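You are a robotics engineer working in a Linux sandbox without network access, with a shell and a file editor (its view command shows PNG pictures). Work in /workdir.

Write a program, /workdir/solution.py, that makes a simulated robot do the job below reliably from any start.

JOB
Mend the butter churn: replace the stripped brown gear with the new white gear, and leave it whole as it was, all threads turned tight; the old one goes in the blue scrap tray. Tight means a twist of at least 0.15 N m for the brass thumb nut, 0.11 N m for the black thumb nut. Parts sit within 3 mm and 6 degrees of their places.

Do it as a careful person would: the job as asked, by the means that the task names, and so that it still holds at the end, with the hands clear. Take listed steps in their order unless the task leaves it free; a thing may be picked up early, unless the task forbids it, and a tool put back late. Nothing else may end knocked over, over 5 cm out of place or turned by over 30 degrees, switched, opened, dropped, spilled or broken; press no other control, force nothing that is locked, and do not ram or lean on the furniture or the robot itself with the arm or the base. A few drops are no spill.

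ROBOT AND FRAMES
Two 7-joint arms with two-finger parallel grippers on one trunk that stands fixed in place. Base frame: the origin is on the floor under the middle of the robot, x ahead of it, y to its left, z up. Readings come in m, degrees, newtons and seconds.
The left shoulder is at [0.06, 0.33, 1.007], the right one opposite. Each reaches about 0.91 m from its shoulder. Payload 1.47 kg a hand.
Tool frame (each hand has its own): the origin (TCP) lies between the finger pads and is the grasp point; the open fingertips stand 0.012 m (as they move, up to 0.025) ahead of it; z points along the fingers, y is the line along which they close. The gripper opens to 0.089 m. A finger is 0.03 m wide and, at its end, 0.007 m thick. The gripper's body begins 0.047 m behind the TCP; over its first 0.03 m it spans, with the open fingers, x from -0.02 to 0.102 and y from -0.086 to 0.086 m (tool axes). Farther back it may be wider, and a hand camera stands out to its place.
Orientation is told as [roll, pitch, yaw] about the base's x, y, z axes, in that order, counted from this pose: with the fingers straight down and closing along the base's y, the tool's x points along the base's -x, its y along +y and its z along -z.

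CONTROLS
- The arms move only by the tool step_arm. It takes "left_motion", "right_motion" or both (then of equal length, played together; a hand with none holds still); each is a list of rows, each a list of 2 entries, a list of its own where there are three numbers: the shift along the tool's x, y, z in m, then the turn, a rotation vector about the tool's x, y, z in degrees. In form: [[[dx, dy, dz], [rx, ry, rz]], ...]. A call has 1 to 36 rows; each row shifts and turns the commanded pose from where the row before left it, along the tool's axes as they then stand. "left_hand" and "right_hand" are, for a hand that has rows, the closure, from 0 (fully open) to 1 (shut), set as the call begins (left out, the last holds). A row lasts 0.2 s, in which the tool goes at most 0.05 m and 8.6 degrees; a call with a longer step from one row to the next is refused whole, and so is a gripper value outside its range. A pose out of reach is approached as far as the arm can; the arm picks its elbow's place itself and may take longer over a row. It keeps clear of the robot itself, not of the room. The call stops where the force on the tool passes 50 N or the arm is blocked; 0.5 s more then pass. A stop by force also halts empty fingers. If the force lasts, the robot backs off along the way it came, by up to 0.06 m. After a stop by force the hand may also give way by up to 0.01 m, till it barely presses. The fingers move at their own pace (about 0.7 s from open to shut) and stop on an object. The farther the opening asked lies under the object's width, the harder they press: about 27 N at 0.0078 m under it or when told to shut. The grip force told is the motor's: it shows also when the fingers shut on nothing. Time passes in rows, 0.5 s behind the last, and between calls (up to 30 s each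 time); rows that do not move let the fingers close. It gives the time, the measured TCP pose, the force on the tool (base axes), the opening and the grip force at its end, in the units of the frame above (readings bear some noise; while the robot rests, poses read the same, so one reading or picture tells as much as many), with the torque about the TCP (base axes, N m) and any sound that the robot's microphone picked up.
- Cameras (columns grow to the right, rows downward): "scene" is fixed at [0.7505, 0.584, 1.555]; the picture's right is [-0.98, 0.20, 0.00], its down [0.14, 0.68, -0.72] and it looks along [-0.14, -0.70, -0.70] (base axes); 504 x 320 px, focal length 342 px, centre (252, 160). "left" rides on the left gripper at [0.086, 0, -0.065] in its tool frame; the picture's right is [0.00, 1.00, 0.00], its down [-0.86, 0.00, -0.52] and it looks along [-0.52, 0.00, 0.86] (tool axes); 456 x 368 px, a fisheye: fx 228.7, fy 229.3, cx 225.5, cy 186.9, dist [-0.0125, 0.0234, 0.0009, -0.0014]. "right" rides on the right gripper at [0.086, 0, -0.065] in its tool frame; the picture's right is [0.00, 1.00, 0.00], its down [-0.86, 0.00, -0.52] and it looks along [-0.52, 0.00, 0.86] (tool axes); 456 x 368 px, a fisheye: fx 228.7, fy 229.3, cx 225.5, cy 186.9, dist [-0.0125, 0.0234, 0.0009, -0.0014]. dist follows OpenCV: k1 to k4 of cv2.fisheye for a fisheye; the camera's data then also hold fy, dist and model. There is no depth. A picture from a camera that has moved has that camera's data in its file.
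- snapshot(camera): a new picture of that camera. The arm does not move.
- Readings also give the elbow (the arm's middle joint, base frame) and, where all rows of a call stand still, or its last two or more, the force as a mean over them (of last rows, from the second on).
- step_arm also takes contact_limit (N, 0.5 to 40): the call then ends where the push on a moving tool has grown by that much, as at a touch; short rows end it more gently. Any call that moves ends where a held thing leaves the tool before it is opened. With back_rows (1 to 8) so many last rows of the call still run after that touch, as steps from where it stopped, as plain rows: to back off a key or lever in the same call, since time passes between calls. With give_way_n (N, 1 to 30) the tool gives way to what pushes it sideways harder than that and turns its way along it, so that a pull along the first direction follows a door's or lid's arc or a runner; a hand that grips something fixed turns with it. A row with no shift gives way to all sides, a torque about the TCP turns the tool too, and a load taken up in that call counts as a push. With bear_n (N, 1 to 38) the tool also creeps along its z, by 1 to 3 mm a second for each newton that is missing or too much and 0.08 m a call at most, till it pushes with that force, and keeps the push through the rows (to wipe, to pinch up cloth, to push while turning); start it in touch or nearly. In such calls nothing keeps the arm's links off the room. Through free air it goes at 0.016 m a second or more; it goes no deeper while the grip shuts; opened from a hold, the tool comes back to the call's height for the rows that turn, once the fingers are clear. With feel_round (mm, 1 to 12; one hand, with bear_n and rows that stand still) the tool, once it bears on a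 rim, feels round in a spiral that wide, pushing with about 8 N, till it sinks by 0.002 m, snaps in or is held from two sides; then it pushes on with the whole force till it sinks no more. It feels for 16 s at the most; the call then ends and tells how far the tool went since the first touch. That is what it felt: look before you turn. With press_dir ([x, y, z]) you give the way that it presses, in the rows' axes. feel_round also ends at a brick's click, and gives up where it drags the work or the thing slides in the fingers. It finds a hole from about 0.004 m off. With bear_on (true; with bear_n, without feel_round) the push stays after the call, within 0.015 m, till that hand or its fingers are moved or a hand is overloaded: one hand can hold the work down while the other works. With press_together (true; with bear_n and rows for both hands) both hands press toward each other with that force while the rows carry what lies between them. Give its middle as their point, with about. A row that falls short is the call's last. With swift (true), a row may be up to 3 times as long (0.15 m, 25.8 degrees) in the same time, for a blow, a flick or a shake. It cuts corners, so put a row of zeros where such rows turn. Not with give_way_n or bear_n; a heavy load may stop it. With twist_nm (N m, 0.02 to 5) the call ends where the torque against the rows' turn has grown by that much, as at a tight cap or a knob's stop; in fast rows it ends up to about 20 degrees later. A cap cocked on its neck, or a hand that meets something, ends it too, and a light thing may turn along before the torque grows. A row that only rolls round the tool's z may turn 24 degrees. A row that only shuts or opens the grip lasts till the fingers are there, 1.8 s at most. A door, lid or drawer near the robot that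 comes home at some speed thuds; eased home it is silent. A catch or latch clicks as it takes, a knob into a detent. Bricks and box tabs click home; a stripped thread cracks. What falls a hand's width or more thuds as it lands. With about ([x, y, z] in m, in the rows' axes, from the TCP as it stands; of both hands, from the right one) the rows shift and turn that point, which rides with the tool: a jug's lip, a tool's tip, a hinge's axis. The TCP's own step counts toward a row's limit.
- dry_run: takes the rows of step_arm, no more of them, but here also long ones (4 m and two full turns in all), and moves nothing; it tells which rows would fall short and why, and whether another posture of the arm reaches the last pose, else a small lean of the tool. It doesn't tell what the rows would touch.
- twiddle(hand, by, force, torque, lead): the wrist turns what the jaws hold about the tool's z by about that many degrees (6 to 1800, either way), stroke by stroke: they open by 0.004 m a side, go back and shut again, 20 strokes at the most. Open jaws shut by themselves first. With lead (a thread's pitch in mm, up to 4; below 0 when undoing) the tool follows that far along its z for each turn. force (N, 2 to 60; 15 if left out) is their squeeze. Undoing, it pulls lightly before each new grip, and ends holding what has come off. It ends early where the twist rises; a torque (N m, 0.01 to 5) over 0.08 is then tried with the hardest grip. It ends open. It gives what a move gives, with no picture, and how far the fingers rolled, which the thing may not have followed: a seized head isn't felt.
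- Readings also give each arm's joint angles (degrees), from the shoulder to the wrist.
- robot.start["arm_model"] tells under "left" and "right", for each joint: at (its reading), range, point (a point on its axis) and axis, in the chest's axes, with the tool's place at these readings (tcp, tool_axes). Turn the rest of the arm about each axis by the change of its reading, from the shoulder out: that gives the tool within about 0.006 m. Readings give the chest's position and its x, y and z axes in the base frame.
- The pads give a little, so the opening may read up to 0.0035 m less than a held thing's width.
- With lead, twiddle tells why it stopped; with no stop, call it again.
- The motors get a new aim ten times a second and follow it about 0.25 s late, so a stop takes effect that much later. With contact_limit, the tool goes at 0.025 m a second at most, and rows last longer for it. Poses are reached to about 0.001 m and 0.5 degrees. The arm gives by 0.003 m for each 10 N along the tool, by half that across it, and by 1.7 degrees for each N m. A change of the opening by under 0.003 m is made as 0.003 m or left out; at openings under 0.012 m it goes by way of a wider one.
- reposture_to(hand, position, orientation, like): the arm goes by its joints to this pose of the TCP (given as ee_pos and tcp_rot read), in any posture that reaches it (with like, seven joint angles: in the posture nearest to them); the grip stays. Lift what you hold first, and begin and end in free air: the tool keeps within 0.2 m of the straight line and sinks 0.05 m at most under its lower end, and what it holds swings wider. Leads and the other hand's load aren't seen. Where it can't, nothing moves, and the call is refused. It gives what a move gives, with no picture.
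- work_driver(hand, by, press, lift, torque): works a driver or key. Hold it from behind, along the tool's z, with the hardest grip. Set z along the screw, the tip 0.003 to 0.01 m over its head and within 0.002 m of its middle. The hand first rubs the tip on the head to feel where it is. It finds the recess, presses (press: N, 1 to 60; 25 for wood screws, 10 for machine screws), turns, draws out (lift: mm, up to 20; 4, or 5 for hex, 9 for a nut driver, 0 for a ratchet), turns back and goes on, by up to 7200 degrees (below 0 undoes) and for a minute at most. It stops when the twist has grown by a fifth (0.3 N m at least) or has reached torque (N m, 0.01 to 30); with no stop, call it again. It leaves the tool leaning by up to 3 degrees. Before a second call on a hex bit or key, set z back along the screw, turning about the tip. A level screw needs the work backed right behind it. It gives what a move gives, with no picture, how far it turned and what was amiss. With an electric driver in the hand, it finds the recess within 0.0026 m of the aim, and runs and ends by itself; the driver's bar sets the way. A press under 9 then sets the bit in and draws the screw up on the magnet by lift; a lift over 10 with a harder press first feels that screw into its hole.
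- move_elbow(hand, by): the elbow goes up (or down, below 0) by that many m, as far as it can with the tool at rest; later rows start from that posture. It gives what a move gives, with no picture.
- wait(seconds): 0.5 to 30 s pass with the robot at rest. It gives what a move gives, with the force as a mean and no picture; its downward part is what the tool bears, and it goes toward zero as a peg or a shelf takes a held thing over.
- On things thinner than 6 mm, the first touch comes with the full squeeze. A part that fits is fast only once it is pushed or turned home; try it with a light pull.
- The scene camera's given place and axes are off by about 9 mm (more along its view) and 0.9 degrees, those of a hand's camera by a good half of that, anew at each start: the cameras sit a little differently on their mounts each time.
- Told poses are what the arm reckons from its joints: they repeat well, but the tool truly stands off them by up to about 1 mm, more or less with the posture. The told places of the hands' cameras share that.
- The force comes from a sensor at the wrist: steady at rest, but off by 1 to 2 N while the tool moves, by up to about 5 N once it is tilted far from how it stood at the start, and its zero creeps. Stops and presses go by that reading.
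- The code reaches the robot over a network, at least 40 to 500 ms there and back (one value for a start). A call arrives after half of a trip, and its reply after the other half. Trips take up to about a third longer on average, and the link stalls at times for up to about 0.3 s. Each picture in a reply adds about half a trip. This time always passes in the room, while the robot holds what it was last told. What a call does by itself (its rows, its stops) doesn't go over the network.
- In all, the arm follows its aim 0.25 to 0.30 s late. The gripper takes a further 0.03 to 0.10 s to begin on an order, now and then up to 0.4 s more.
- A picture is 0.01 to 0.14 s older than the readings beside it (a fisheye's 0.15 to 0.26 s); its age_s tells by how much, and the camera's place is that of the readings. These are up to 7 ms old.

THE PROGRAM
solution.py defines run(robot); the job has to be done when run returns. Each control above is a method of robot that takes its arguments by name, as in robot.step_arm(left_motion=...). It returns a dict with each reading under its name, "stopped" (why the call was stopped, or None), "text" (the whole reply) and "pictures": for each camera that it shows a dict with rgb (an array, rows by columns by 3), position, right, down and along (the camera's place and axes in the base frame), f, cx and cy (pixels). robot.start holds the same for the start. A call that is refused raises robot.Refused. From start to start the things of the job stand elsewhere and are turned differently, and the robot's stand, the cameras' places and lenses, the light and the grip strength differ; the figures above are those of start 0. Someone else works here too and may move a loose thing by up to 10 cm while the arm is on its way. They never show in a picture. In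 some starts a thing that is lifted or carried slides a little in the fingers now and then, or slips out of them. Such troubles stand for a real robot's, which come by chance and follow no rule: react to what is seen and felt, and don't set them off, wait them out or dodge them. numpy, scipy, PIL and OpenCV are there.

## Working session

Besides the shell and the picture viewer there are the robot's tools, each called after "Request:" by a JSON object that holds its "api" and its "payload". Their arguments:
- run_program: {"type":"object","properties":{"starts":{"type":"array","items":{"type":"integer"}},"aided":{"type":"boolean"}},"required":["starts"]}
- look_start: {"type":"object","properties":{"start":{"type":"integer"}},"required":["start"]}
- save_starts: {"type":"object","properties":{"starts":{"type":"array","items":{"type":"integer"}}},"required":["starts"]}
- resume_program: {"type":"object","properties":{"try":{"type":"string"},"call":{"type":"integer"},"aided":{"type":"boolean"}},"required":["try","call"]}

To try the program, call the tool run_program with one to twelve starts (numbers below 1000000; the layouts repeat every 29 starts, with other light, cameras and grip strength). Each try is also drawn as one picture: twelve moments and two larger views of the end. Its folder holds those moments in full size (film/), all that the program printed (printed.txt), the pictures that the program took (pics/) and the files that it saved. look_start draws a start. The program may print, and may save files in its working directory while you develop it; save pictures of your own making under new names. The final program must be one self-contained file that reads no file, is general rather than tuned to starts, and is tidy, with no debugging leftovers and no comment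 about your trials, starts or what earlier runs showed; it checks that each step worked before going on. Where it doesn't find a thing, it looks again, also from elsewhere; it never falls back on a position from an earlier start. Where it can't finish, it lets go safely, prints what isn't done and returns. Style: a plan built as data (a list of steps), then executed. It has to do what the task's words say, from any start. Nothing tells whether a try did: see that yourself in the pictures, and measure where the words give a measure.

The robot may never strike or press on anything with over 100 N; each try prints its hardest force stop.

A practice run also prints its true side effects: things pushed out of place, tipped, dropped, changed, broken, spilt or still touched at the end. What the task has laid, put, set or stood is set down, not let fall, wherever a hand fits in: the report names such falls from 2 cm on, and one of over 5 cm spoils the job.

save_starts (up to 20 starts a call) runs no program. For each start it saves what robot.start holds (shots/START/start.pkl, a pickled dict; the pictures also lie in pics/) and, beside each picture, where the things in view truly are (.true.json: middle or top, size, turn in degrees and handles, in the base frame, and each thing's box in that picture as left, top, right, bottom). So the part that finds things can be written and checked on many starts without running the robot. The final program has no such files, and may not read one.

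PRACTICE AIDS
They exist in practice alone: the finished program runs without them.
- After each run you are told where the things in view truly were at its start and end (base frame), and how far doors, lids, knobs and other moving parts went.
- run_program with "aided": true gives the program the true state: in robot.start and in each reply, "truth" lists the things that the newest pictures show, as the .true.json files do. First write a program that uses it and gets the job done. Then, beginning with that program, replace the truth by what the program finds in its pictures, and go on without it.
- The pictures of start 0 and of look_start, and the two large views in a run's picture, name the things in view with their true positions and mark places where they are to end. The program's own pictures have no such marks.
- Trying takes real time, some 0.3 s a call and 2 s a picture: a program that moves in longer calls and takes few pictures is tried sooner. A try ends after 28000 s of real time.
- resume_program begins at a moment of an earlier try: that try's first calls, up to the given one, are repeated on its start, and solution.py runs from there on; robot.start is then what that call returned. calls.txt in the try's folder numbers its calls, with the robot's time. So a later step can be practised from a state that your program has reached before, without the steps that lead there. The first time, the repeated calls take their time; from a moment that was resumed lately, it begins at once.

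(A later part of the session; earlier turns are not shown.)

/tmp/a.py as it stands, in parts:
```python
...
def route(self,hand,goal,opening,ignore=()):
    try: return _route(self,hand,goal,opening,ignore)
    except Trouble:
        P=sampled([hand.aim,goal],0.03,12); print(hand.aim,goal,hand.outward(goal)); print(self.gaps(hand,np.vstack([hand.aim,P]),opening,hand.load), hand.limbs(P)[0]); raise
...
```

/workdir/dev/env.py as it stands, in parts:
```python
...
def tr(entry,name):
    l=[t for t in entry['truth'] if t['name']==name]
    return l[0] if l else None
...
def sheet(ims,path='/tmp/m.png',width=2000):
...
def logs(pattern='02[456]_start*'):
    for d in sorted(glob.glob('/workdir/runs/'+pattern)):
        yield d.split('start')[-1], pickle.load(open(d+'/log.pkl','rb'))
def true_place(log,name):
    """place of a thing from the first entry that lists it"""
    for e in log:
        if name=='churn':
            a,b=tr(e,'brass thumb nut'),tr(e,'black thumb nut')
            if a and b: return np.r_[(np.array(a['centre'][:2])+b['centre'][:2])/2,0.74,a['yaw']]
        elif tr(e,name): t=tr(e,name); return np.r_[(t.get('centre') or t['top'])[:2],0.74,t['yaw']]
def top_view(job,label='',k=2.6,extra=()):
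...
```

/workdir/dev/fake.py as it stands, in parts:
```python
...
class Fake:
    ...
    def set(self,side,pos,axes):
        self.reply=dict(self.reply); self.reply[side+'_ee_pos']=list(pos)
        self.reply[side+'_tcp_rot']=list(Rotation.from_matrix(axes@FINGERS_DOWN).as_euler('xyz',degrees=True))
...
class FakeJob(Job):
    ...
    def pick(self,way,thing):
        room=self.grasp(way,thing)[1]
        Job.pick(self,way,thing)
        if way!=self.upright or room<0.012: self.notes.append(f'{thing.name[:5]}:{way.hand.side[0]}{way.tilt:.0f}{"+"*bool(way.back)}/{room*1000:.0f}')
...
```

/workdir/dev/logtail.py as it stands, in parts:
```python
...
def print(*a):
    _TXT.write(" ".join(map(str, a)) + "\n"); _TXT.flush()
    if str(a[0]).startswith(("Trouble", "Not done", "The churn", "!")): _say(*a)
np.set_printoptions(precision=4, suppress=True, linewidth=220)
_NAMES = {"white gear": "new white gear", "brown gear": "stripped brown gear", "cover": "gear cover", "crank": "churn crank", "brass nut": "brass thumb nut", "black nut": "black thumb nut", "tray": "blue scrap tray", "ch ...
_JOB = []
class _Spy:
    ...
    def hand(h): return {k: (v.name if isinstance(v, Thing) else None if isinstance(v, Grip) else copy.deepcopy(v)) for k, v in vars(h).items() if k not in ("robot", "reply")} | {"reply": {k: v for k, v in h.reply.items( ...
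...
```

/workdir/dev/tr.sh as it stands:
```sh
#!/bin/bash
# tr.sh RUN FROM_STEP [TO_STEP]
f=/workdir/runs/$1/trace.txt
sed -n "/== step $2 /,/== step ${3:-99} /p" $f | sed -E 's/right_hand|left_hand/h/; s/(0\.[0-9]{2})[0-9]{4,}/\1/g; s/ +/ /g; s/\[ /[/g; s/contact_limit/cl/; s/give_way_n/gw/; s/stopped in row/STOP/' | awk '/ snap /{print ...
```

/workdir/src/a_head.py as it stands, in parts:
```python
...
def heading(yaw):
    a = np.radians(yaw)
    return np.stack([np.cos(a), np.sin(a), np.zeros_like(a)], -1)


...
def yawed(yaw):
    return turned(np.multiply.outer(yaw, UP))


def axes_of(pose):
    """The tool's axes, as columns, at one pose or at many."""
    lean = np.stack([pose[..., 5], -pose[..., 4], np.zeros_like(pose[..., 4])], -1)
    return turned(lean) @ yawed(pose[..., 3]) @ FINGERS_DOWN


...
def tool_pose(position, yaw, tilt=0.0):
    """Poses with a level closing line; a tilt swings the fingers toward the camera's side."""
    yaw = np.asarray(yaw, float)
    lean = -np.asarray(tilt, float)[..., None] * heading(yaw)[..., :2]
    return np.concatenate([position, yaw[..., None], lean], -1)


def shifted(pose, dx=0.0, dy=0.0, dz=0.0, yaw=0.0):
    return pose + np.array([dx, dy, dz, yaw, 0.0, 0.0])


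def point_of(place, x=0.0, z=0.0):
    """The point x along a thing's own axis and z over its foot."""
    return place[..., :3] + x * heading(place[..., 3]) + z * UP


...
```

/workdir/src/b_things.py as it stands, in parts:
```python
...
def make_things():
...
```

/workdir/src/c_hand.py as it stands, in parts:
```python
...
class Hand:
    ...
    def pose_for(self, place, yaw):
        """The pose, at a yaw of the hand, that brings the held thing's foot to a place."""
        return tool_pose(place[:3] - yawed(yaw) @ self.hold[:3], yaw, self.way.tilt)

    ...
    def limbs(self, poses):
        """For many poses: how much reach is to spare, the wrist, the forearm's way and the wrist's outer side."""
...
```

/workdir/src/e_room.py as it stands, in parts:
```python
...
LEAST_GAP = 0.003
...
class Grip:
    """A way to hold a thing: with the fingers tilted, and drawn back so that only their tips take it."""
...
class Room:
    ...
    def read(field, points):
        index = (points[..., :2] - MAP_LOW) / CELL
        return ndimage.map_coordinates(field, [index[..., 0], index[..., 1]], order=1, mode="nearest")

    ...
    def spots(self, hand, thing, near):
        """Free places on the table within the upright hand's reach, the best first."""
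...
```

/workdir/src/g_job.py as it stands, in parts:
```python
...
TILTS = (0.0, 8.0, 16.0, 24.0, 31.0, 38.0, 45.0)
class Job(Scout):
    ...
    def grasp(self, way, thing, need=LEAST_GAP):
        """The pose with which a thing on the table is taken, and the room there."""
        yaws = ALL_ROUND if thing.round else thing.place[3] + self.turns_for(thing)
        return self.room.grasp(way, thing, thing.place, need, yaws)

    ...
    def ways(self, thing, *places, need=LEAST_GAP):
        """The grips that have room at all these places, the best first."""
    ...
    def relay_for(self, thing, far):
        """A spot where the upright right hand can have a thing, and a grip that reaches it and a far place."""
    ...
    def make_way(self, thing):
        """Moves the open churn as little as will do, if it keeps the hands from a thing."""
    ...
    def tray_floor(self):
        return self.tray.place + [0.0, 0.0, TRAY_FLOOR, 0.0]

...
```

View /workdir/runs/028_start60/film.png

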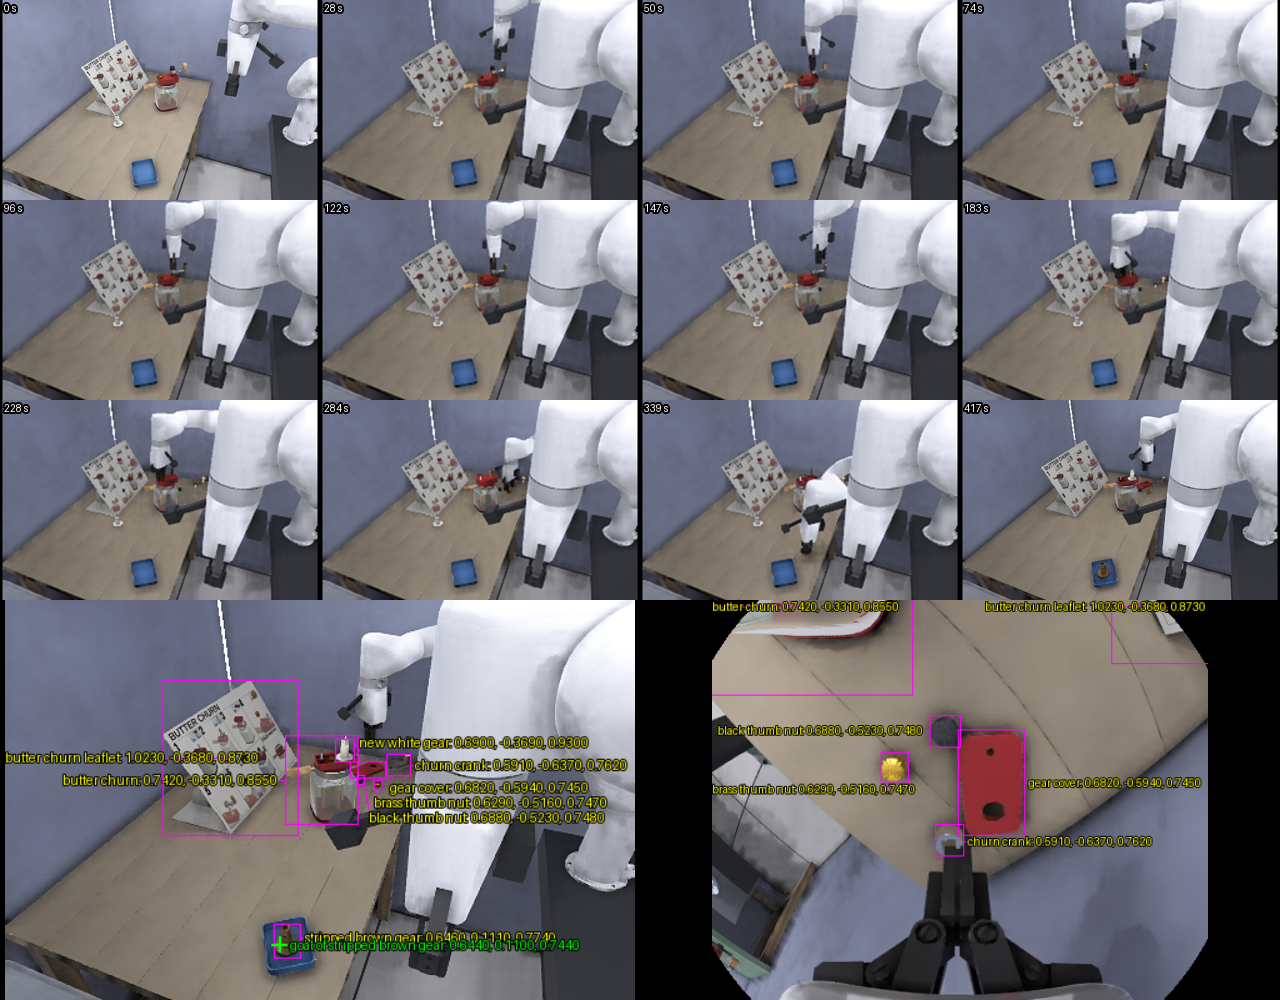

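```bash
cd /workdir && grep -n -A22 "def regrip" runs/027_start29/solution.py | head -60; W=100 bash dev/tr.sh 027_start29 5 6 | cut -c1-170 | grep -v "on_thread" | head -40
```

```text
1161:    def regrip(self, nut, yaw):
1162-        hand = self.right
1163-        hand.roll(yaw, opening=nut.width + 0.012)
1164-        hand.move(np.r_[hand.aim[:4], 0.0, 0.0])
1165-        self.seize(hand, nut)
1166-
1167-    def unscrew(self, nut):
1168-        hand = self.right
1169-        middle = hand.outward(hand.aim)
1170-        for stroke in range(16):
1171-            hand.roll(middle + WRIST_RANGE, give_way_n=1)
1172-            if stroke >= 4 and not self.on_thread():
1173-                return
1174-            self.regrip(nut, middle - WRIST_RANGE)
1175-        self.release(hand, nut)
1176-        raise Trouble(f"the {nut.name} doesn't come off its thread")
1177-
1178-    def install(self, name):
1179-        thing, hand = self.things[name], self.right
1180-        if thing is self.crank:
1181-            self.square_gear()
1182-        self.fetch(thing)
1183-        self.pick(self.upright, thing)
== step 5 remove ('brass nut',)
#71 t182 r locate>go>move 12r {} p[0.5494 -0.2392 1.0409] r[0. 0.2 -168.9] F[-0.1 -0.2 -0.1] T[0.03 -0.02 0. ] w0.056 j3 3.2 
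#72 snap 9 remove>take_off>locate>snap [buttec [0.626 -0.189 0.855] -106 0] [whiteg [0.843 0.022 0.7
 search 0.83 [0.6168 -0.2215 0.7396 252.8725]
 fit 1.0 [0.6165 -0.22 0.7396 252.8824] 
 note churn [0.6165 -0.22 0.7396 252.8824]
#73 t188 r come_down>go>move 23r {'h': 0.43} p[0.6258 -0.1902 0.9683] r[0.1 0.1 38.7] F[-0.1 0.1 0. ] T[-0.01 -0.02 0. ] w0.0499 j3 -7.8 
#74 t189 r take_off>come_down>move 5r {'cl': 5} p[0.6256 -0.1901 0.9495] r[0.1 0.1 38.7] F[0.1 0. 0. ] T[0. 0.01 0. ] w0.0499 j3 -7.8 
#75 t192 r take_off>seize>shut_gently 6r {'gw': 1, 'h': 1.0} p[0.6256 -0.19 0.9499] r[0.1 0.1 38.7] F[-0.1 0.2 0.3] T[-0.01 -0.02 -0.01] w0.0235 j3 -7.8 
#76 t196 r take_off>unscrew>roll 14r {'gw': 1} p[0.6257 -0.1902 0.9502] r[0.1 0.1 -10.9] F[0.3 0. 0.3] T[-0.02 -0.02 0.02] w0.0235 j3 35.3 
#77 t200 r unscrew>regrip>roll 18r {'h': 0.59} p[0.6255 -0.1906 0.9497] r[0.1 -0.2 38.8] F[-0.1 0. -0.3] T[0. -0.01 0. ] w0.0357 j3 -11.0 
#78 t201 r unscrew>regrip>move 1r {} p[0.6256 -0.19 0.9496] r[0.1 -0.1 39. ] F[-0.2 0.1 -0.2] T[-0.01 -0.03 0. ] w0.0357 j3 -10.9 
#79 t204 r regrip>seize>shut_gently 6r {'gw': 1, 'h': 1.0} p[0.6257 -0.1901 0.9497] r[0.1 -0.1 39. ] F[0.4 -0.4 0. ] T[-0.01 -0.02 -0.01] w0.0241 j3 -10.9 
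#80 t208 r take_off>unscrew>roll 14r {'gw': 1} p[0.6256 -0.19 0.9503] r[0.1 -0.2 -11.1] F[-0.1 -0.3 0. ] T[0.01 -0.01 0.02] w0.0241 j3 32.5 
#81 t212 r unscrew>regrip>roll 18r {'h': 0.59} p[0.6254 -0.1904 0.9498] r[0. -0.1 38.7] F[0.1 0.1 0.1] T[-0.02 0. 0. ] w0.036 j3 -12.9 
#82 t213 r unscrew>regrip>move 1r {} p[0.6254 -0.1902 0.9501] r[0. -0.1 39.1] F[0. 0. 0.1] T[0.01 0. -0.01] w0.036 j3 -12.9 
#83 t216 r regrip>seize>shut_gently 6r {'gw': 1, 'h': 1.0} p[0.6257 -0.1901 0.95 ] r[0.4 0.2 39.1] F[-0.3 -0.2 0. ] T[0.01 -0.04 0.01] w0.0235 j3 -12.8 
#84 t220 r take_off>unscrew>roll 14r {'gw': 1} p[0.6256 -0.1899 0.9507] r[-0.1 0.2 -11.1] F[0.2 -0.1 0.8] T[0. 0.08 -0.03] w0.0235 j3 30.9 
#85 t224 r unscrew>regrip>roll 18r {'h': 0.59} p[0.6252 -0.1901 0.9504] r[0.3 -0.2 38.6] F[-0.3 0.2 0.1] T[-0.03 -0.04 0. ] w0.0357 j3 -14.1 
#86 t225 r unscrew>regrip>move 1r {} p[0.6257 -0.1897 0.9501] r[0.3 -0.1 38.9] F[-0.1 0.1 0. ] T[-0.02 -0.01 -0.01] w0.0357 j3 -13.9 
#87 t228 r regrip>seize>shut_gently 6r {'gw': 1, 'h': 1.0} p[0.6258 -0.1899 0.9502] r[0.3 -0.1 38.6] F[0.6 -0.6 0.3] T[-0.02 -0.03 -0.02] w0.0235 j3 -14.0 
#88 t231 r take_off>unscrew>roll 14r {'gw': 1} p[0.6261 -0.1902 0.9509] r[0.1 0. -10.8] F[0.3 0.1 0.5] T[-0.01 -0.01 0. ] w0.0235 j3 29.9 
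#89 t236 r unscrew>regrip>roll 18r {'h': 0.59} p[0.6257 -0.1891 0.9505] r[0.1 -0.2 38.4] F[0. 0.2 0.1] T[-0.02 0. -0.01] w0.0357 j3 -14.7 
#90 t237 r unscrew>regrip>move 1r {} p[0.6259 -0.1899 0.9502] r[0.2 -0.1 38.6] F[-0.2 0. 0. ] T[0.01 -0.03 0. ] w0.0357 j3 -14.7 
#91 t239 r regrip>seize>shut_gently 6r {'gw': 1, 'h': 1.0} p[0.626 -0.1899 0.9502] r[0.1 -0.1 38.6] F[0.1 -0.3 0.1] T[-0.02 -0.06 0.01] w0.0241 j3 -14.7 
#92 t243 r take_off>unscrew>roll 14r {'gw': 1} p[0.626 -0.1901 0.9511] r[0. -0.2 -11. ] F[0.2 0.6 0.3] T[0. 0.01 -0.03] w0.0241 j3 29.2 
#95 t250 r unscrew>regrip>roll 18r {'h': 0.59} p[0.6258 -0.19 0.9508] r[0.1 0.1 38.6] F[0. -0.1 -0.1] T[0.01 0.01 -0.01] w0.036 j3 -15.0 
#96 t251 r unscrew>regrip>move 1r {} p[0.6258 -0.1902 0.9509] r[0.1 0.1 38.9] F[-0.1 0. 0. ] T[-0.01 -0.02 -0.01] w0.036 j3 -14.9 
#97 t254 r regrip>seize>shut_gently 6r {'gw': 1, 'h': 1.0} p[0.6257 -0.19 0.9509] r[0.1 0.1 38.9] F[-0.5 0.4 0.1] T[0. -0.02 0.01] w0.0235 j3 -14.9 
#98 t257 r take_off>unscrew>roll 14r {'gw': 1} p[0.6256 -0.19 0.9516] r[0.1 0. -11.2] F[-0.8 -0.1 2.3] T[-0.03 -0.04 0.01] w0.0235 j3 29.0 
#101 t265 r unscrew>regrip>roll 18r {'h': 0.59} p[0.626 -0.191 0.9511] r[0.3 -0.2 38.7] F[-0.2 -0.1 0. ] T[0. -0.04 0. ] w0.0357 j3 -15.2 
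#102 t266 r unscrew>regrip>move 1r {} p[0.6258 -0.1905 0.9513] r[0.3 -0.3 39. ] F[0. 0. -0.1] T[0. -0.01 -0.01] w0.0357 j3 -15.1 
#103 t268 r regrip>seize>shut_gently 6r {'gw': 1, 'h': 1.0} p[0.6256 -0.1902 0.9513] r[0.3 -0.2 39. ] F[0. 0.1 0.1] T[-0.01 0. -0.03] w0.0241 j3 -15.1 
#104 t272 r take_off>unscrew>roll 14r {'gw': 1} p[0.6258 -0.19 0.9521] r[0.3 0. -11.1] F[-0.1 0.1 2.3] T[-0.05 0. 0. ] w0.0241 j3 28.7 
#106 t276 r take_off>feel>move 2r {'cl': 8} p[0.6256 -0.19 0.9657] r[0.3 0. -11.3] F[-0.2 0.2 -0.5] T[-0.03 -0.03 -0.01] w0.0241 j3 28.7 
#107 t282 r put>go>move 26r {} p[0.5793 -0.5046 0.7908] r[-0.1 0. -159.9] F[-0.1 0.4 -0.6] T[-0.06 -0.02 0. ] w0.0241 j3 4.3 
#108 t285 r put>feel>move 9r {'cl': 3} p[0.5798 -0.505 0.765 ] r[-0.1 0. -160. ] F[-0.2 -0.1 0. ] T[-0.02 -0.03 0. ] w0.0241 j3 4.0 STOP 9 (right hand): the force on the 
#109 t286 r put>release>grip 1r {'h': 0.43} p[0.5799 -0.505 0.765 ] r[-0.1 0. -159.9] F[-0.2 0.2 0.1] T[-0.04 -0.03 0. ] w0.0499 j3 4.0 
#110 t287 r put>release>move 1r {} p[0.5793 -0.5043 0.7949] r[-0.1 0. -160. ] F[0.1 0.3 -0.3] T[-0.05 0.02 0. ] w0.0499 j3 4.2 
== step 6 remove ('cover',)
```

```bash
cd /workdir && W=100 bash dev/tr.sh 028_start61 7 | cut -c1-170 | grep -v "search" | tail -42; W=100 bash dev/tr.sh 028_start65 8 | cut -c1-170 | grep -v search | tail -32; cat dev/fake.py dev/fakeall.sh
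```

```text
#137 t320 r take_off>feel>move 16r {'cl': 8} p[0.6258 -0.1774 1.021 ] r[-0.2 0. -165. ] F[0. -0.2 -0.6] T[0.04 0.01 -0.01] w0.02 j3 11.5 
#138 t324 r put>go>move 13r {} p[0.624 0.0653 0.808 ] r[0.1 -0.2 -150. ] F[0. -0.3 -0.8] T[0.05 0.01 0.01] w0.02 j3 14.2 
#139 t326 r put>feel>move 9r {'cl': 3} p[0.6238 0.065 0.7855] r[0.1 -0.1 -150. ] F[0.2 -0.1 -0.1] T[0.04 0. 0. ] w0.02 j3 13.9 STOP 8 (right hand): the force on the tool 
#140 t328 r put>release>grip 1r {'h': 0.47} p[0.6238 0.065 0.7854] r[0.1 -0.1 -150. ] F[0.1 -0.1 -0.1] T[0.03 0.02 0.01] w0.0467 j3 13.9 
#141 t329 r put>release>move 2r {} p[0.6241 0.0649 0.8409] r[0.1 -0.1 -150. ] F[0. -0.4 -0.3] T[0.05 0.01 0.01] w0.0467 j3 14.3 
#142 t334 r locate>go>move 17r {} p[0.3901 -0.28 1.1279] r[0. -0.2 -179.8] F[-0.2 -0.2 -0.4] T[0.04 -0.01 0. ] w0.0467 j3 2.3 
#143 t337 l locate>go>move 14r {} p[0.7207 0.2086 0.9827] r[-0.1 0.2 169.6] F[-0.1 0.8 0. ] T[-0.12 0.01 0. ] w0.0887 j3 0.6 
#144 snap 12 pick>calibrate>locate>snap [buttec [0.599 -0.121 0.855] -64 0] [whiteg [0.754 -0.137 0.
 fit 0.99 [0.8131 0.2135 0.7386 62.3807] 
 note tray [0.8131 0.2135 0.7386 62.3807]
#145 t339 l locate>go>move 4r {} p[0.7281 0.2264 0.9852] r[-0.1 0.2 169.6] F[0. 0.4 -0.5] T[-0.06 0.01 0. ] w0.0887 j3 0.5 
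#146 snap 13 pick>calibrate>locate>snap [buttec [0.599 -0.121 0.855] -64 0] [whiteg [0.754 -0.137 0.
 fit 1.0 [0.8129 0.2133 0.7386 62.5129] 
 note tray [0.8129 0.2133 0.7386 62.5129]
#147 t342 l locate>go>move 10r {} p[0.7594 0.2525 0.8754] r[0.1 0. 113.5] F[0.3 0.9 0. ] T[-0.12 0.07 0. ] w0.0887 j3 8.5 
#148 snap 14 pick>calibrate>locate>snap [buttec [0.599 -0.121 0.855] -64 0] [whiteg [0.754 -0.137 0.
 fit 0.99 [0.8089 0.2084 0.7386 62.4564] 
 note tray [0.8089 0.2084 0.7386 62.4564]
#149 t346 l locate>go>move 11r {} p[0.7386 0.2193 0.8375] r[-0.2 11.8 170.6] F[-0.1 0.3 -0.6] T[-0.02 -0.03 0. ] w0.0887 j3 -0.7 
#150 snap 15 pick>calibrate>locate>snap [buttec [0.599 -0.121 0.855] -64 0] [whiteg [0.754 -0.137 0.
 fit 0.48 [0.8116 0.2116 0.7386 61.9843] 
 note tray [0.8116 0.2116 0.7386 61.9843]
#151 t350 l locate>go>move 14r {} p[0.8035 0.1467 0.8722] r[11.8 2.1 -108.6] F[0.3 0.5 -0.3] T[-0.06 0.03 -0.01] w0.0887 j3 -14.0 
#152 snap 16 pick>calibrate>locate>snap [buttec [0.599 -0.121 0.855] -64 0] [whiteg [0.754 -0.137 0.
 fit 0.71 [0.8085 0.2186 0.7386 62.3548] 
 note tray [0.8085 0.2186 0.7386 62.3548]
 fit 1.0 [0.8069 0.2134 0.7386 61.9832] [-0.0014 0.0032 0.0036 -0.2756 0.1683 0.6466 -0.2488]
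 note tray [0.8069 0.2134 0.7386 61.9832]
#153 t354 l locate>go>move 16r {} p[0.5458 0.1015 0.8632] r[-0.1 0.3 149.8] F[0.1 0.8 -0.4] T[-0.12 0.04 0. ] w0.0887 j3 3.6 
#154 snap 17 scrap>pick>locate>snap [buttec [0.599 -0.121 0.855] -64 0] [whiteg [0.754 -0.137 0.77] 
 fit 0.61 [0.6258 0.0655 0.7386 0. ] 
 note brown gear [0.6258 0.0655 0.7386 0. ]
#155 t357 l come_down>go>move 6r {'h': 0.47} p[0.619 0.0699 0.8391] r[0.2 8. 149.8] F[-0.2 0.8 -0.7] T[-0.12 -0.04 -0.01] w0.0464 j3 3.8 
#156 t360 l pick>come_down>move 13r {'cl': 5} p[0.6251 0.0654 0.7843] r[0.2 8. 150.3] F[-0.1 0.6 -0.2] T[-0.09 -0.02 -0.01] w0.0464 j3 1.6 
#157 t362 l pick>seize>grip 1r {'h': 1.0} p[0.625 0.0656 0.7843] r[0.2 8. 150.3] F[0. 0.4 -0.2] T[-0.07 0. 0. ] w0.0191 j3 1.6 
#158 t363 l scrap>pick>move 3r {} p[0.6255 0.0654 0.8096] r[0.2 8. 150.3] F[0.3 1. -0.7] T[-0.14 0.03 -0.02] w0.0191 j3 1.7 
#159 t366 l locate>go>move 10r {} p[0.7413 0.2235 0.9049] r[-0.2 0. 171.1] F[-0.2 0.5 -0.7] T[-0.08 -0.01 -0.01] w0.0191 j3 -4.3 
#160 snap 18 scrap>locate>snap [buttec [0.599 -0.121 0.855] -64 0] [whiteg [0.754 -0.137 0.77] 127 0
 fit 1.0 [0.807 0.2133 0.7386 61.9612] 
 note tray [0.807 0.2133 0.7386 61.9612]
Trouble at 'put the brown gear in the tray': the left hand can't get to the tray
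Not done: put the brown gear in the tray; fit the white gear; stand the churn where it stood; fit the cover; screw on the brass nut; fit the crank; screw on the black nut
== step 8 install ('white gear',)
#163 t391 l locate>go>move 14r {} p[0.389 0.2798 1.1266] r[0.3 0.1 179.8] F[0.3 -0.5 -0.4] T[0.08 0.05 0. ] w0.0464 j3 -1.8 
#164 t394 r locate>go>move 11r {} p[0.618 -0.2568 1.0271] r[0.2 0.2 -172. ] F[0. 0.3 0. ] T[-0.04 0. 0. ] w0.0468 j3 -4.1 
#165 snap 18 make_way>shift_churn>locate>snap [buttec [0.681 -0.209 0.855] -70 0] [whiteg [0.868 -0.
 fit 1.0 [0.6914 -0.2403 0.739 287.6515] 
 note churn [0.6914 -0.2403 0.739 287.6515]
#166 t398 r come_down>go>move 14r {'h': 0.05} p[0.6912 -0.2402 0.9729] r[0.1 -0.1 107.7] F[-0.1 0.1 0.2] T[0. -0.01 0. ] w0.0835 j3 -13.9 
#167 t401 r shift_churn>come_down>move 11r {'cl': 5} p[0.6911 -0.2402 0.9231] r[0.1 -0.1 107.8] F[-0.1 0.2 0.5] T[-0.02 -0.01 0.01] w0.0835 j3 -13.7 
#168 t404 r shift_churn>seize>shut_gently 6r {'gw': 1, 'h': 1.0} p[0.6914 -0.2405 0.9238] r[0.1 -0.1 107.6] F[-1. -2. 1.] T[0.2 -0.08 0.07] w0.058 j3 -13.7 
#169 t408 r make_way>shift_churn>move 18r {} p[0.6917 -0.2401 0.9238] r[0. -0.2 137.5] F[-0.6 0.3 -9.8] T[-0.09 -0.03 0. ] w0.058 j3 -8.5 
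 note churn [0.6917 -0.2399 0.739 317.6415]
#170 t410 r shift_churn>release>grip 1r {'h': 0.05} p[0.6918 -0.2401 0.9241] r[0. -0.2 137.5] F[0. 0.3 0. ] T[-0.03 0. 0.01] w0.0835 j3 -8.5 
#171 t411 r shift_churn>release>move 2r {} p[0.691 -0.2403 0.9741] r[0. -0.2 137.5] F[-0.2 0.2 0. ] T[-0.02 -0.03 0. ] w0.0835 j3 -8.6 
#172 t414 r locate>go>move 11r {} p[0.7814 -0.0706 0.8399] r[-5.6 10.7 169.5] F[0.1 0.5 0.1] T[-0.06 0.01 -0.01] w0.0835 j3 -1.2 
#173 snap 19 fetch>pick>locate>snap [buttec [0.667 -0.218 0.855] -42 0] [whiteg [0.868 -0.076 0.77] 
 fit 0.48 [0.8673 -0.0766 0.739 0. ] 
 note white gear [0.8673 -0.0766 0.739 0. ]
#174 t417 r come_down>go>move 8r {'h': 0.47} p[0.8289 -0.07 0.8239] r[-0.1 45.1 170. ] F[-0.2 0.3 0.1] T[-0.01 -0.02 -0.02] w0.0468 j3 -26.7 
#175 t420 r pick>come_down>move 12r {'cl': 5} p[0.8671 -0.0773 0.7853] r[-0.1 45.1 170. ] F[-0.3 0.4 0.1] T[-0.02 -0.03 -0.02] w0.0468 j3 -23.2 
#176 t422 r pick>seize>grip 1r {'h': 1.0} p[0.867 -0.0773 0.7855] r[-0.1 45.1 170. ] F[-0.4 0.1 -0.1] T[-0.01 -0.06 0. ] w0.0199 j3 -23.2 
#177 t423 r fetch>pick>move 3r {} p[0.867 -0.0766 0.8098] r[-0.1 45. 169.9] F[-0.1 0.1 -0.4] T[0. -0.02 0. ] w0.0199 j3 -22.7 
Trouble at 'fit the white gear': the right hand has no clear way
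Not done: fit the white gear; stand the churn where it stood; fit the cover; screw on the brass nut; fit the crank; screw on the black nut; take the hands away
# kinematic stand-in for the robot: tests the planner on the logged tables
exec(open('/workdir/dev/env.py').read())
import copy, traceback
class Refused(Exception): pass
class Fake:
    Refused=Refused
    def __init__(self,start):
        self.start=start; self.calls=0; self.rows=0; self.job=None; self.reply=dict(start,stopped=None,text='')
    def set(self,side,pos,axes):
        self.reply=dict(self.reply); self.reply[side+'_ee_pos']=list(pos)
        self.reply[side+'_tcp_rot']=list(Rotation.from_matrix(axes@FINGERS_DOWN).as_euler('xyz',degrees=True))
    def get(self,side):
        return np.array(self.reply[side+'_ee_pos']),Rotation.from_euler('xyz',self.reply[side+'_tcp_rot'],degrees=True).as_matrix()@FINGERS_DOWN
    def reposture_to(self,hand,position,orientation,like):
        self.set(hand,position,Rotation.from_euler('xyz',orientation,degrees=True).as_matrix()@FINGERS_DOWN); return self.reply
    def step_arm(self,**k):
        side='left' if 'left_motion' in k else 'right'; pos,axes=self.get(side); self.calls+=1; roll=0
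        for s,r in k[side+'_motion']:
            pos=pos+axes@s; axes=axes@turned(np.array(r)); self.rows+=1; roll+=r[2]
        self.set(side,pos,axes)
        j=list(self.reply[side+'_joint angles']); j[6]+=roll*(1 if side=='right' else -1); self.reply[side+'_joint angles']=j
        if side+'_hand' in k: self.reply[side+'_gripper_width']=(1-k[side+'_hand'])*FULL_OPENING
        return self.reply
def _feel(self,dz,force,step=0.003):
    over={'put':0.008,'insert':0.003}.get(sys._getframe(1).f_code.co_name,0)
    self.move(shifted(self.aim,dz=dz+over)); return over>0
Hand.feel=_feel
class FakeJob(Job):
    notes=None
    def seize(self,hand,thing): hand.grip(thing.width)
    def locate(self,hand,thing,yaw=None,height=0.19):
        for _ in range(2):
            points=placed(np.vstack([m.solid.shell(0.012) for m in self.marks(thing) if m.edge]),thing.place)
            self.go(hand,self.room.viewpoint(hand,thing,points,hand.outward(thing.place) if yaw is None else yaw,height),settle=1)
            if thing.name not in self.moves: break
            self.note(thing,self.moves.pop(thing.name))
    def calibrate(self,hand,thing,free=None):
        for turn,height in ((0,0.3),(-80,0.19),(0,0.17),(80,0.19)): self.locate(hand,thing,hand.outward(thing.place)+turn,height)
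        hand.calibrated=True
    def read_crank(self,view): pass
    def unscrew(self,nut): self.right.roll(self.right.outward(self.right.aim)+WRIST_RANGE)
    def screw_down(self,nut): self.right.roll(self.right.outward(self.right.aim)+30)
    def square_gear(self): pass
    def shift_churn(self,place):
        if norm(place-self.churn.place)>0.01: self.notes.append(f'churn{(place-self.churn.place)[[0,1,3]]}')
        Job.shift_churn(self,place)
    def pick(self,way,thing):
        room=self.grasp(way,thing)[1]
        Job.pick(self,way,thing)
        if way!=self.upright or room<0.012: self.notes.append(f'{thing.name[:5]}:{way.hand.side[0]}{way.tilt:.0f}{"+"*bool(way.back)}/{room*1000:.0f}')
_cache={}
def fake_job(s,d):
    L=d['log']; robot=Fake(d['start']); job=FakeJob(robot); job.notes=[]; job.moves={}
    job.get_ready()
    job.room.table_z=L[3]['table_z']
    for n,t in (('churn','churn'),('tray','churn scrap'),('white gear','new white gear')):
        p=true_place(L,t); job.note(job.things[n],p if p is not None else L[-1]['things'][n][1])
    job.room.map_table([View(e['pic'],np.zeros(7)) for e in L[:3]]); job.room.table_z=0.74
    job.home=job.churn.place
    job.right.move(tool_pose(np.array([0.57,0.11,1.147]),180.0,30.0))
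    return job
def play(s,d,verbose=False,prep=None):
    job=fake_job(s,d); t=time.time()
    if prep: prep(job)
    try:
        title='calibrate'; job.calibrate(job.right,job.churn)
        for title,step,*a in PLAN[3:]: getattr(FakeJob,step.__name__)(job,*a)
        r='ok'
    except Trouble as e:
        r=f'FAIL {title}: {e}'
        if verbose: traceback.print_exc()
    return job,f'{s} L{int(s)%29} {r} {job.notes} rows {job.robot.rows} {time.time()-t:.0f}s'
if __name__=='__main__' and len(sys.argv)>1:
    for s,d in logs():
        if sys.argv[1]=='all' or s in sys.argv[1:] or sys.argv[1]==f'%{int(s)%2}': print(play(s,d,len(sys.argv)==2 and sys.argv[1].isdigit())[1],flush=True)
export OMP_NUM_THREADS=1 OPENBLAS_NUM_THREADS=1; cd /workdir; (python3 dev/fake.py %0 > /tmp/f0.txt 2>&1 & python3 dev/fake.py %1 > /tmp/f1.txt 2>&1; wait); sort /tmp/f0.txt /tmp/f1.txt | tr -d "'"
```

```bash
cd /workdir && cat >> dev/env.py <<'EOF'
class _Start:
    def __init__(self,start): self.start=start
def job_at(run,step,cls=None,robot=None):
    n,S=pickle.load(open(f'/workdir/runs/{run}/ckpt.pkl','rb'))[step]; d=pickle.load(open(f'/workdir/runs/{run}/log.pkl','rb'))
    job=(cls or Job)((robot or _Start)(d['start'])); vars(job).update(S['job']); vars(job.room).update(S['room'])
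    for n,s in S['things'].items():
        for k in ('where','place'): setattr(job.things[n],k,s[k])
    for side in ('left','right'):
        h=getattr(job,side); vars(h).update(S[side]); h.held=h.held and job.things[h.held]
    return job,d['log']
EOF
cat > /tmp/t.py <<'EOF'
exec(open('/workdir/dev/env.py').read())
job,L=job_at('028_start61',7)
g=job.things['brown gear']; g.where='table'; g.place=np.array([0.6258,0.0655,0.7386,0])
print(job.tray.place)
for w in job.ways(g,g.place,job.tray_floor())[:6]: print(w.hand.side,w.tilt,w.back,job.room.grasp(w,g,job.tray_floor(),LEAST_GAP))
job.tray.place=np.array([0.807,0.2133,0.7386,62])
h=job.left
for t in TILTS:
    w=Grip(h,t); print(t,job.room.grasp(w,g,job.tray_floor(),LEAST_GAP))
yaws=np.arange(140,200,10.); P=tool_pose(np.tile(point_of(job.tray_floor(),z=g.grip_z),(len(yaws),1)),yaws,np.full(len(yaws),8.))
print(h.limbs(P)[0], h.limbs(shifted(P,dz=0.03))[0])
job2,_=job_at('028_start65',8)
sheet([top_view(job),top_view(job2)])
EOF
python3 /tmp/t.py
```

```text
[ 0.795   0.195   0.7366 60.    ]
left 8.0 0.0 (array([  0.795 ,   0.195 ,   0.7866, 170.    ,   7.8785,  -1.3892]), 0.03)
left 16.0 0.0 (array([  0.795 ,   0.195 ,   0.7866, 170.    ,  15.7569,  -2.7784]), 0.03)
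left 24.0 0.0 (array([  0.795 ,   0.195 ,   0.7866, 170.    ,  23.6354,  -4.1676]), 0.03)
left 31.0 0.0 (array([  0.795 ,   0.195 ,   0.7866, 170.    ,  30.529 ,  -5.3831]), 0.03)
left 8.0 0.012 (array([  0.7934,   0.1953,   0.7984, 170.    ,   7.8785,  -1.3892]), 0.03)
left 38.0 0.0 (array([  0.795 ,   0.195 ,   0.7866, 160.    ,  35.7083, -12.9968]), 0.03)
0.0 (None, 0.0)
8.0 (None, 0.0)
16.0 (array([  0.807 ,   0.2133,   0.7886, 190.    ,  15.7569,   2.7784]), 0.03)
24.0 (array([  0.807 ,   0.2133,   0.7886, 190.    ,  23.6354,   4.1676]), 0.03)
31.0 (array([  0.807 ,   0.2133,   0.7886, 190.    ,  30.529 ,   5.3831]), 0.03)
38.0 (array([  0.807 ,   0.2133,   0.7886, 190.    ,  37.4227,   6.5986]), 0.03)
45.0 (array([  0.807 ,   0.2133,   0.7886, 180.    ,  45.    ,  -0.    ]), 0.03)
[-0.0027  0.      0.0017  0.0023  0.0019  0.0005] [-0.0041 -0.0014  0.0003  0.0009  0.0005 -0.001 ]
```

View /tmp/m.png

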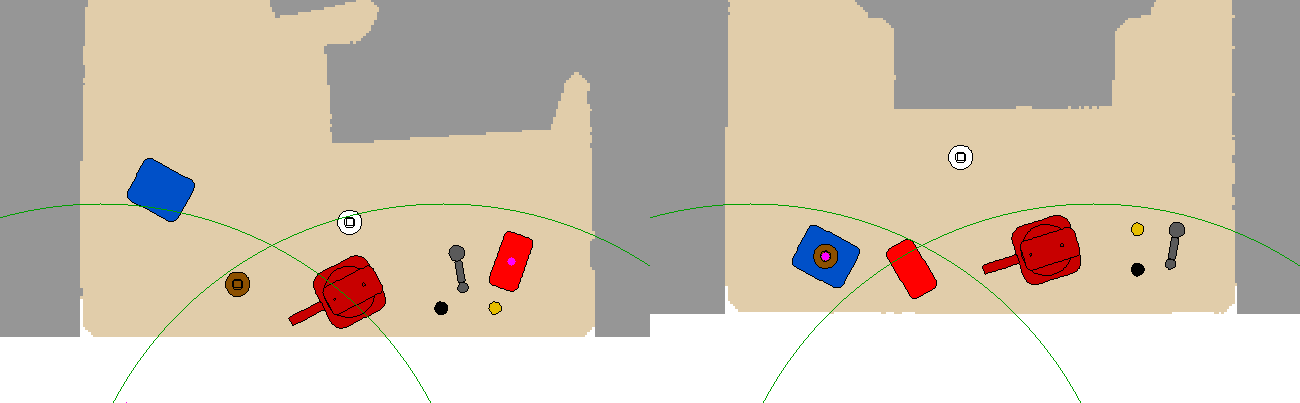

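```bash
cd /workdir && cat > /tmp/t.py <<'EOF'
exec(open('/workdir/dev/fake.py').read().split("if __name__")[0])
job,L=job_at('028_start65',8,FakeJob,Fake)
job.notes=[]; job.moves={}
for h in (job.left,job.right):
    job.robot.set(h.side,h.aim[:3],axes_of(h.aim)); h.reply=job.robot.reply
g=job.things['white gear']
job.make_way(g); print(job.notes)
spot,way=job.relay_for(g,g.place); print(spot,way.hand.side,way.tilt,way.back)
job.pick(way,g); h=way.hand
ok=[];bad=[]
t=time.time()
for s in job.room.spots(job.right,g,g.place)[:240:2]:
    p,r=job.room.grasp(way,g,s,0.006)
    if r and job.room.grasp(job.upright,g,s,0.006)[1]:
        try: job.room.route(h,shifted(h.pose_for(s,p[3]),dz=0.025),h.opening); ok.append(s)
        except Trouble: bad.append(s)
print(len(ok),len(bad),time.time()-t)
sheet([top_view(job,'ok',extra=ok),top_view(job,'bad',extra=bad)])
EOF
python3 /tmp/t.py
```

```text
['churn[ 0.  0. 30.]']
[ 0.7   -0.055  0.739  0.   ] right 45.0 0.0
25 4 16.69076180458069
```

View /tmp/m.png

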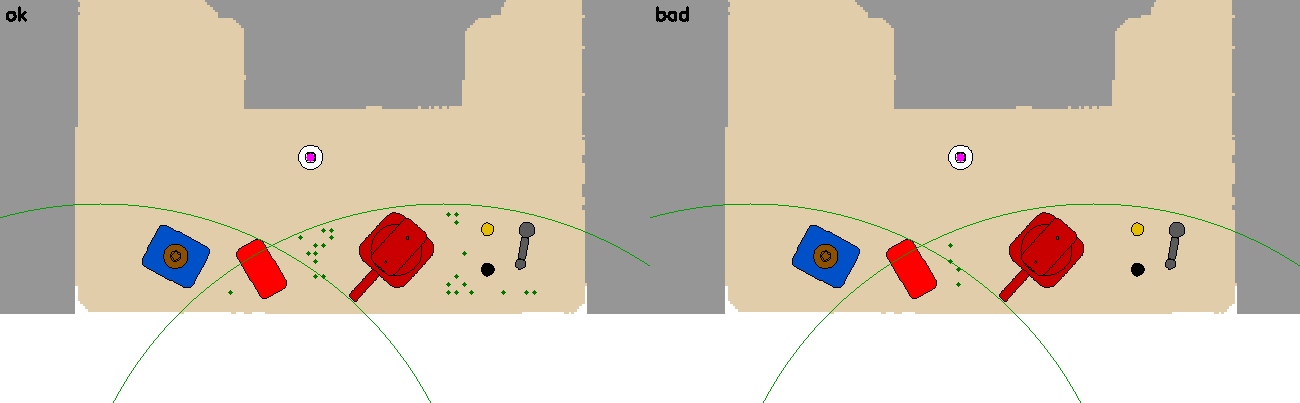

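```bash
cd /workdir && cat > dev/slides.py <<'EOF'
exec(open('/workdir/dev/env.py').read())
N={"white gear": "new white gear", "brown gear": "stripped brown gear", "cover": "gear cover", "crank": "churn crank", "brass nut": "brass thumb nut", "black nut": "black thumb nut"}
T=make_things()
for s,d in logs(sys.argv[1]):
    out=[]
    for e in d['log']:
        if e['held'] and tr(e,N[e['held']]):
            t=tr(e,N[e['held']]); th=T[e['held']]; p=e['pose']
            c=np.array(t['centre']); rel=(c-p[:3])@yawed(p[3])
            exp=e['hold'][:3]+[0,0,th.height/2]
            if th.name=='crank': exp=exp+0.031*heading(e['hold'][3])
            out.append(f"{e['held'][:5]} {np.round((rel-exp)*1000).astype(int)} t{t['tilt']}".replace('  ',' '))
    print(s,*out,sep=' | ')
EOF
python3 dev/slides.py '02[278]_start*'
```

```text
29
29 | brown [1 0 0] t8 | white [-1 0 0] t0 | cover [-1 0 1] t0 | brass [0 0 0] t0 | crank [-1 0 2] t0 | black [0 0 0] t0
46 | brown [3 0 1] t8 | white [ 0 -1 0] t0 | cover [0 0 1] t0 | brass [ 0 -1 0] t0 | crank [0 0 2] t1 | black [0 0 1] t0
60 | brown [2 0 1] t8 | white [ 2 -1 1] t0
61 | brown [3 0 2] t8
62
63
64
65 | brown [1 1 1] t0
```

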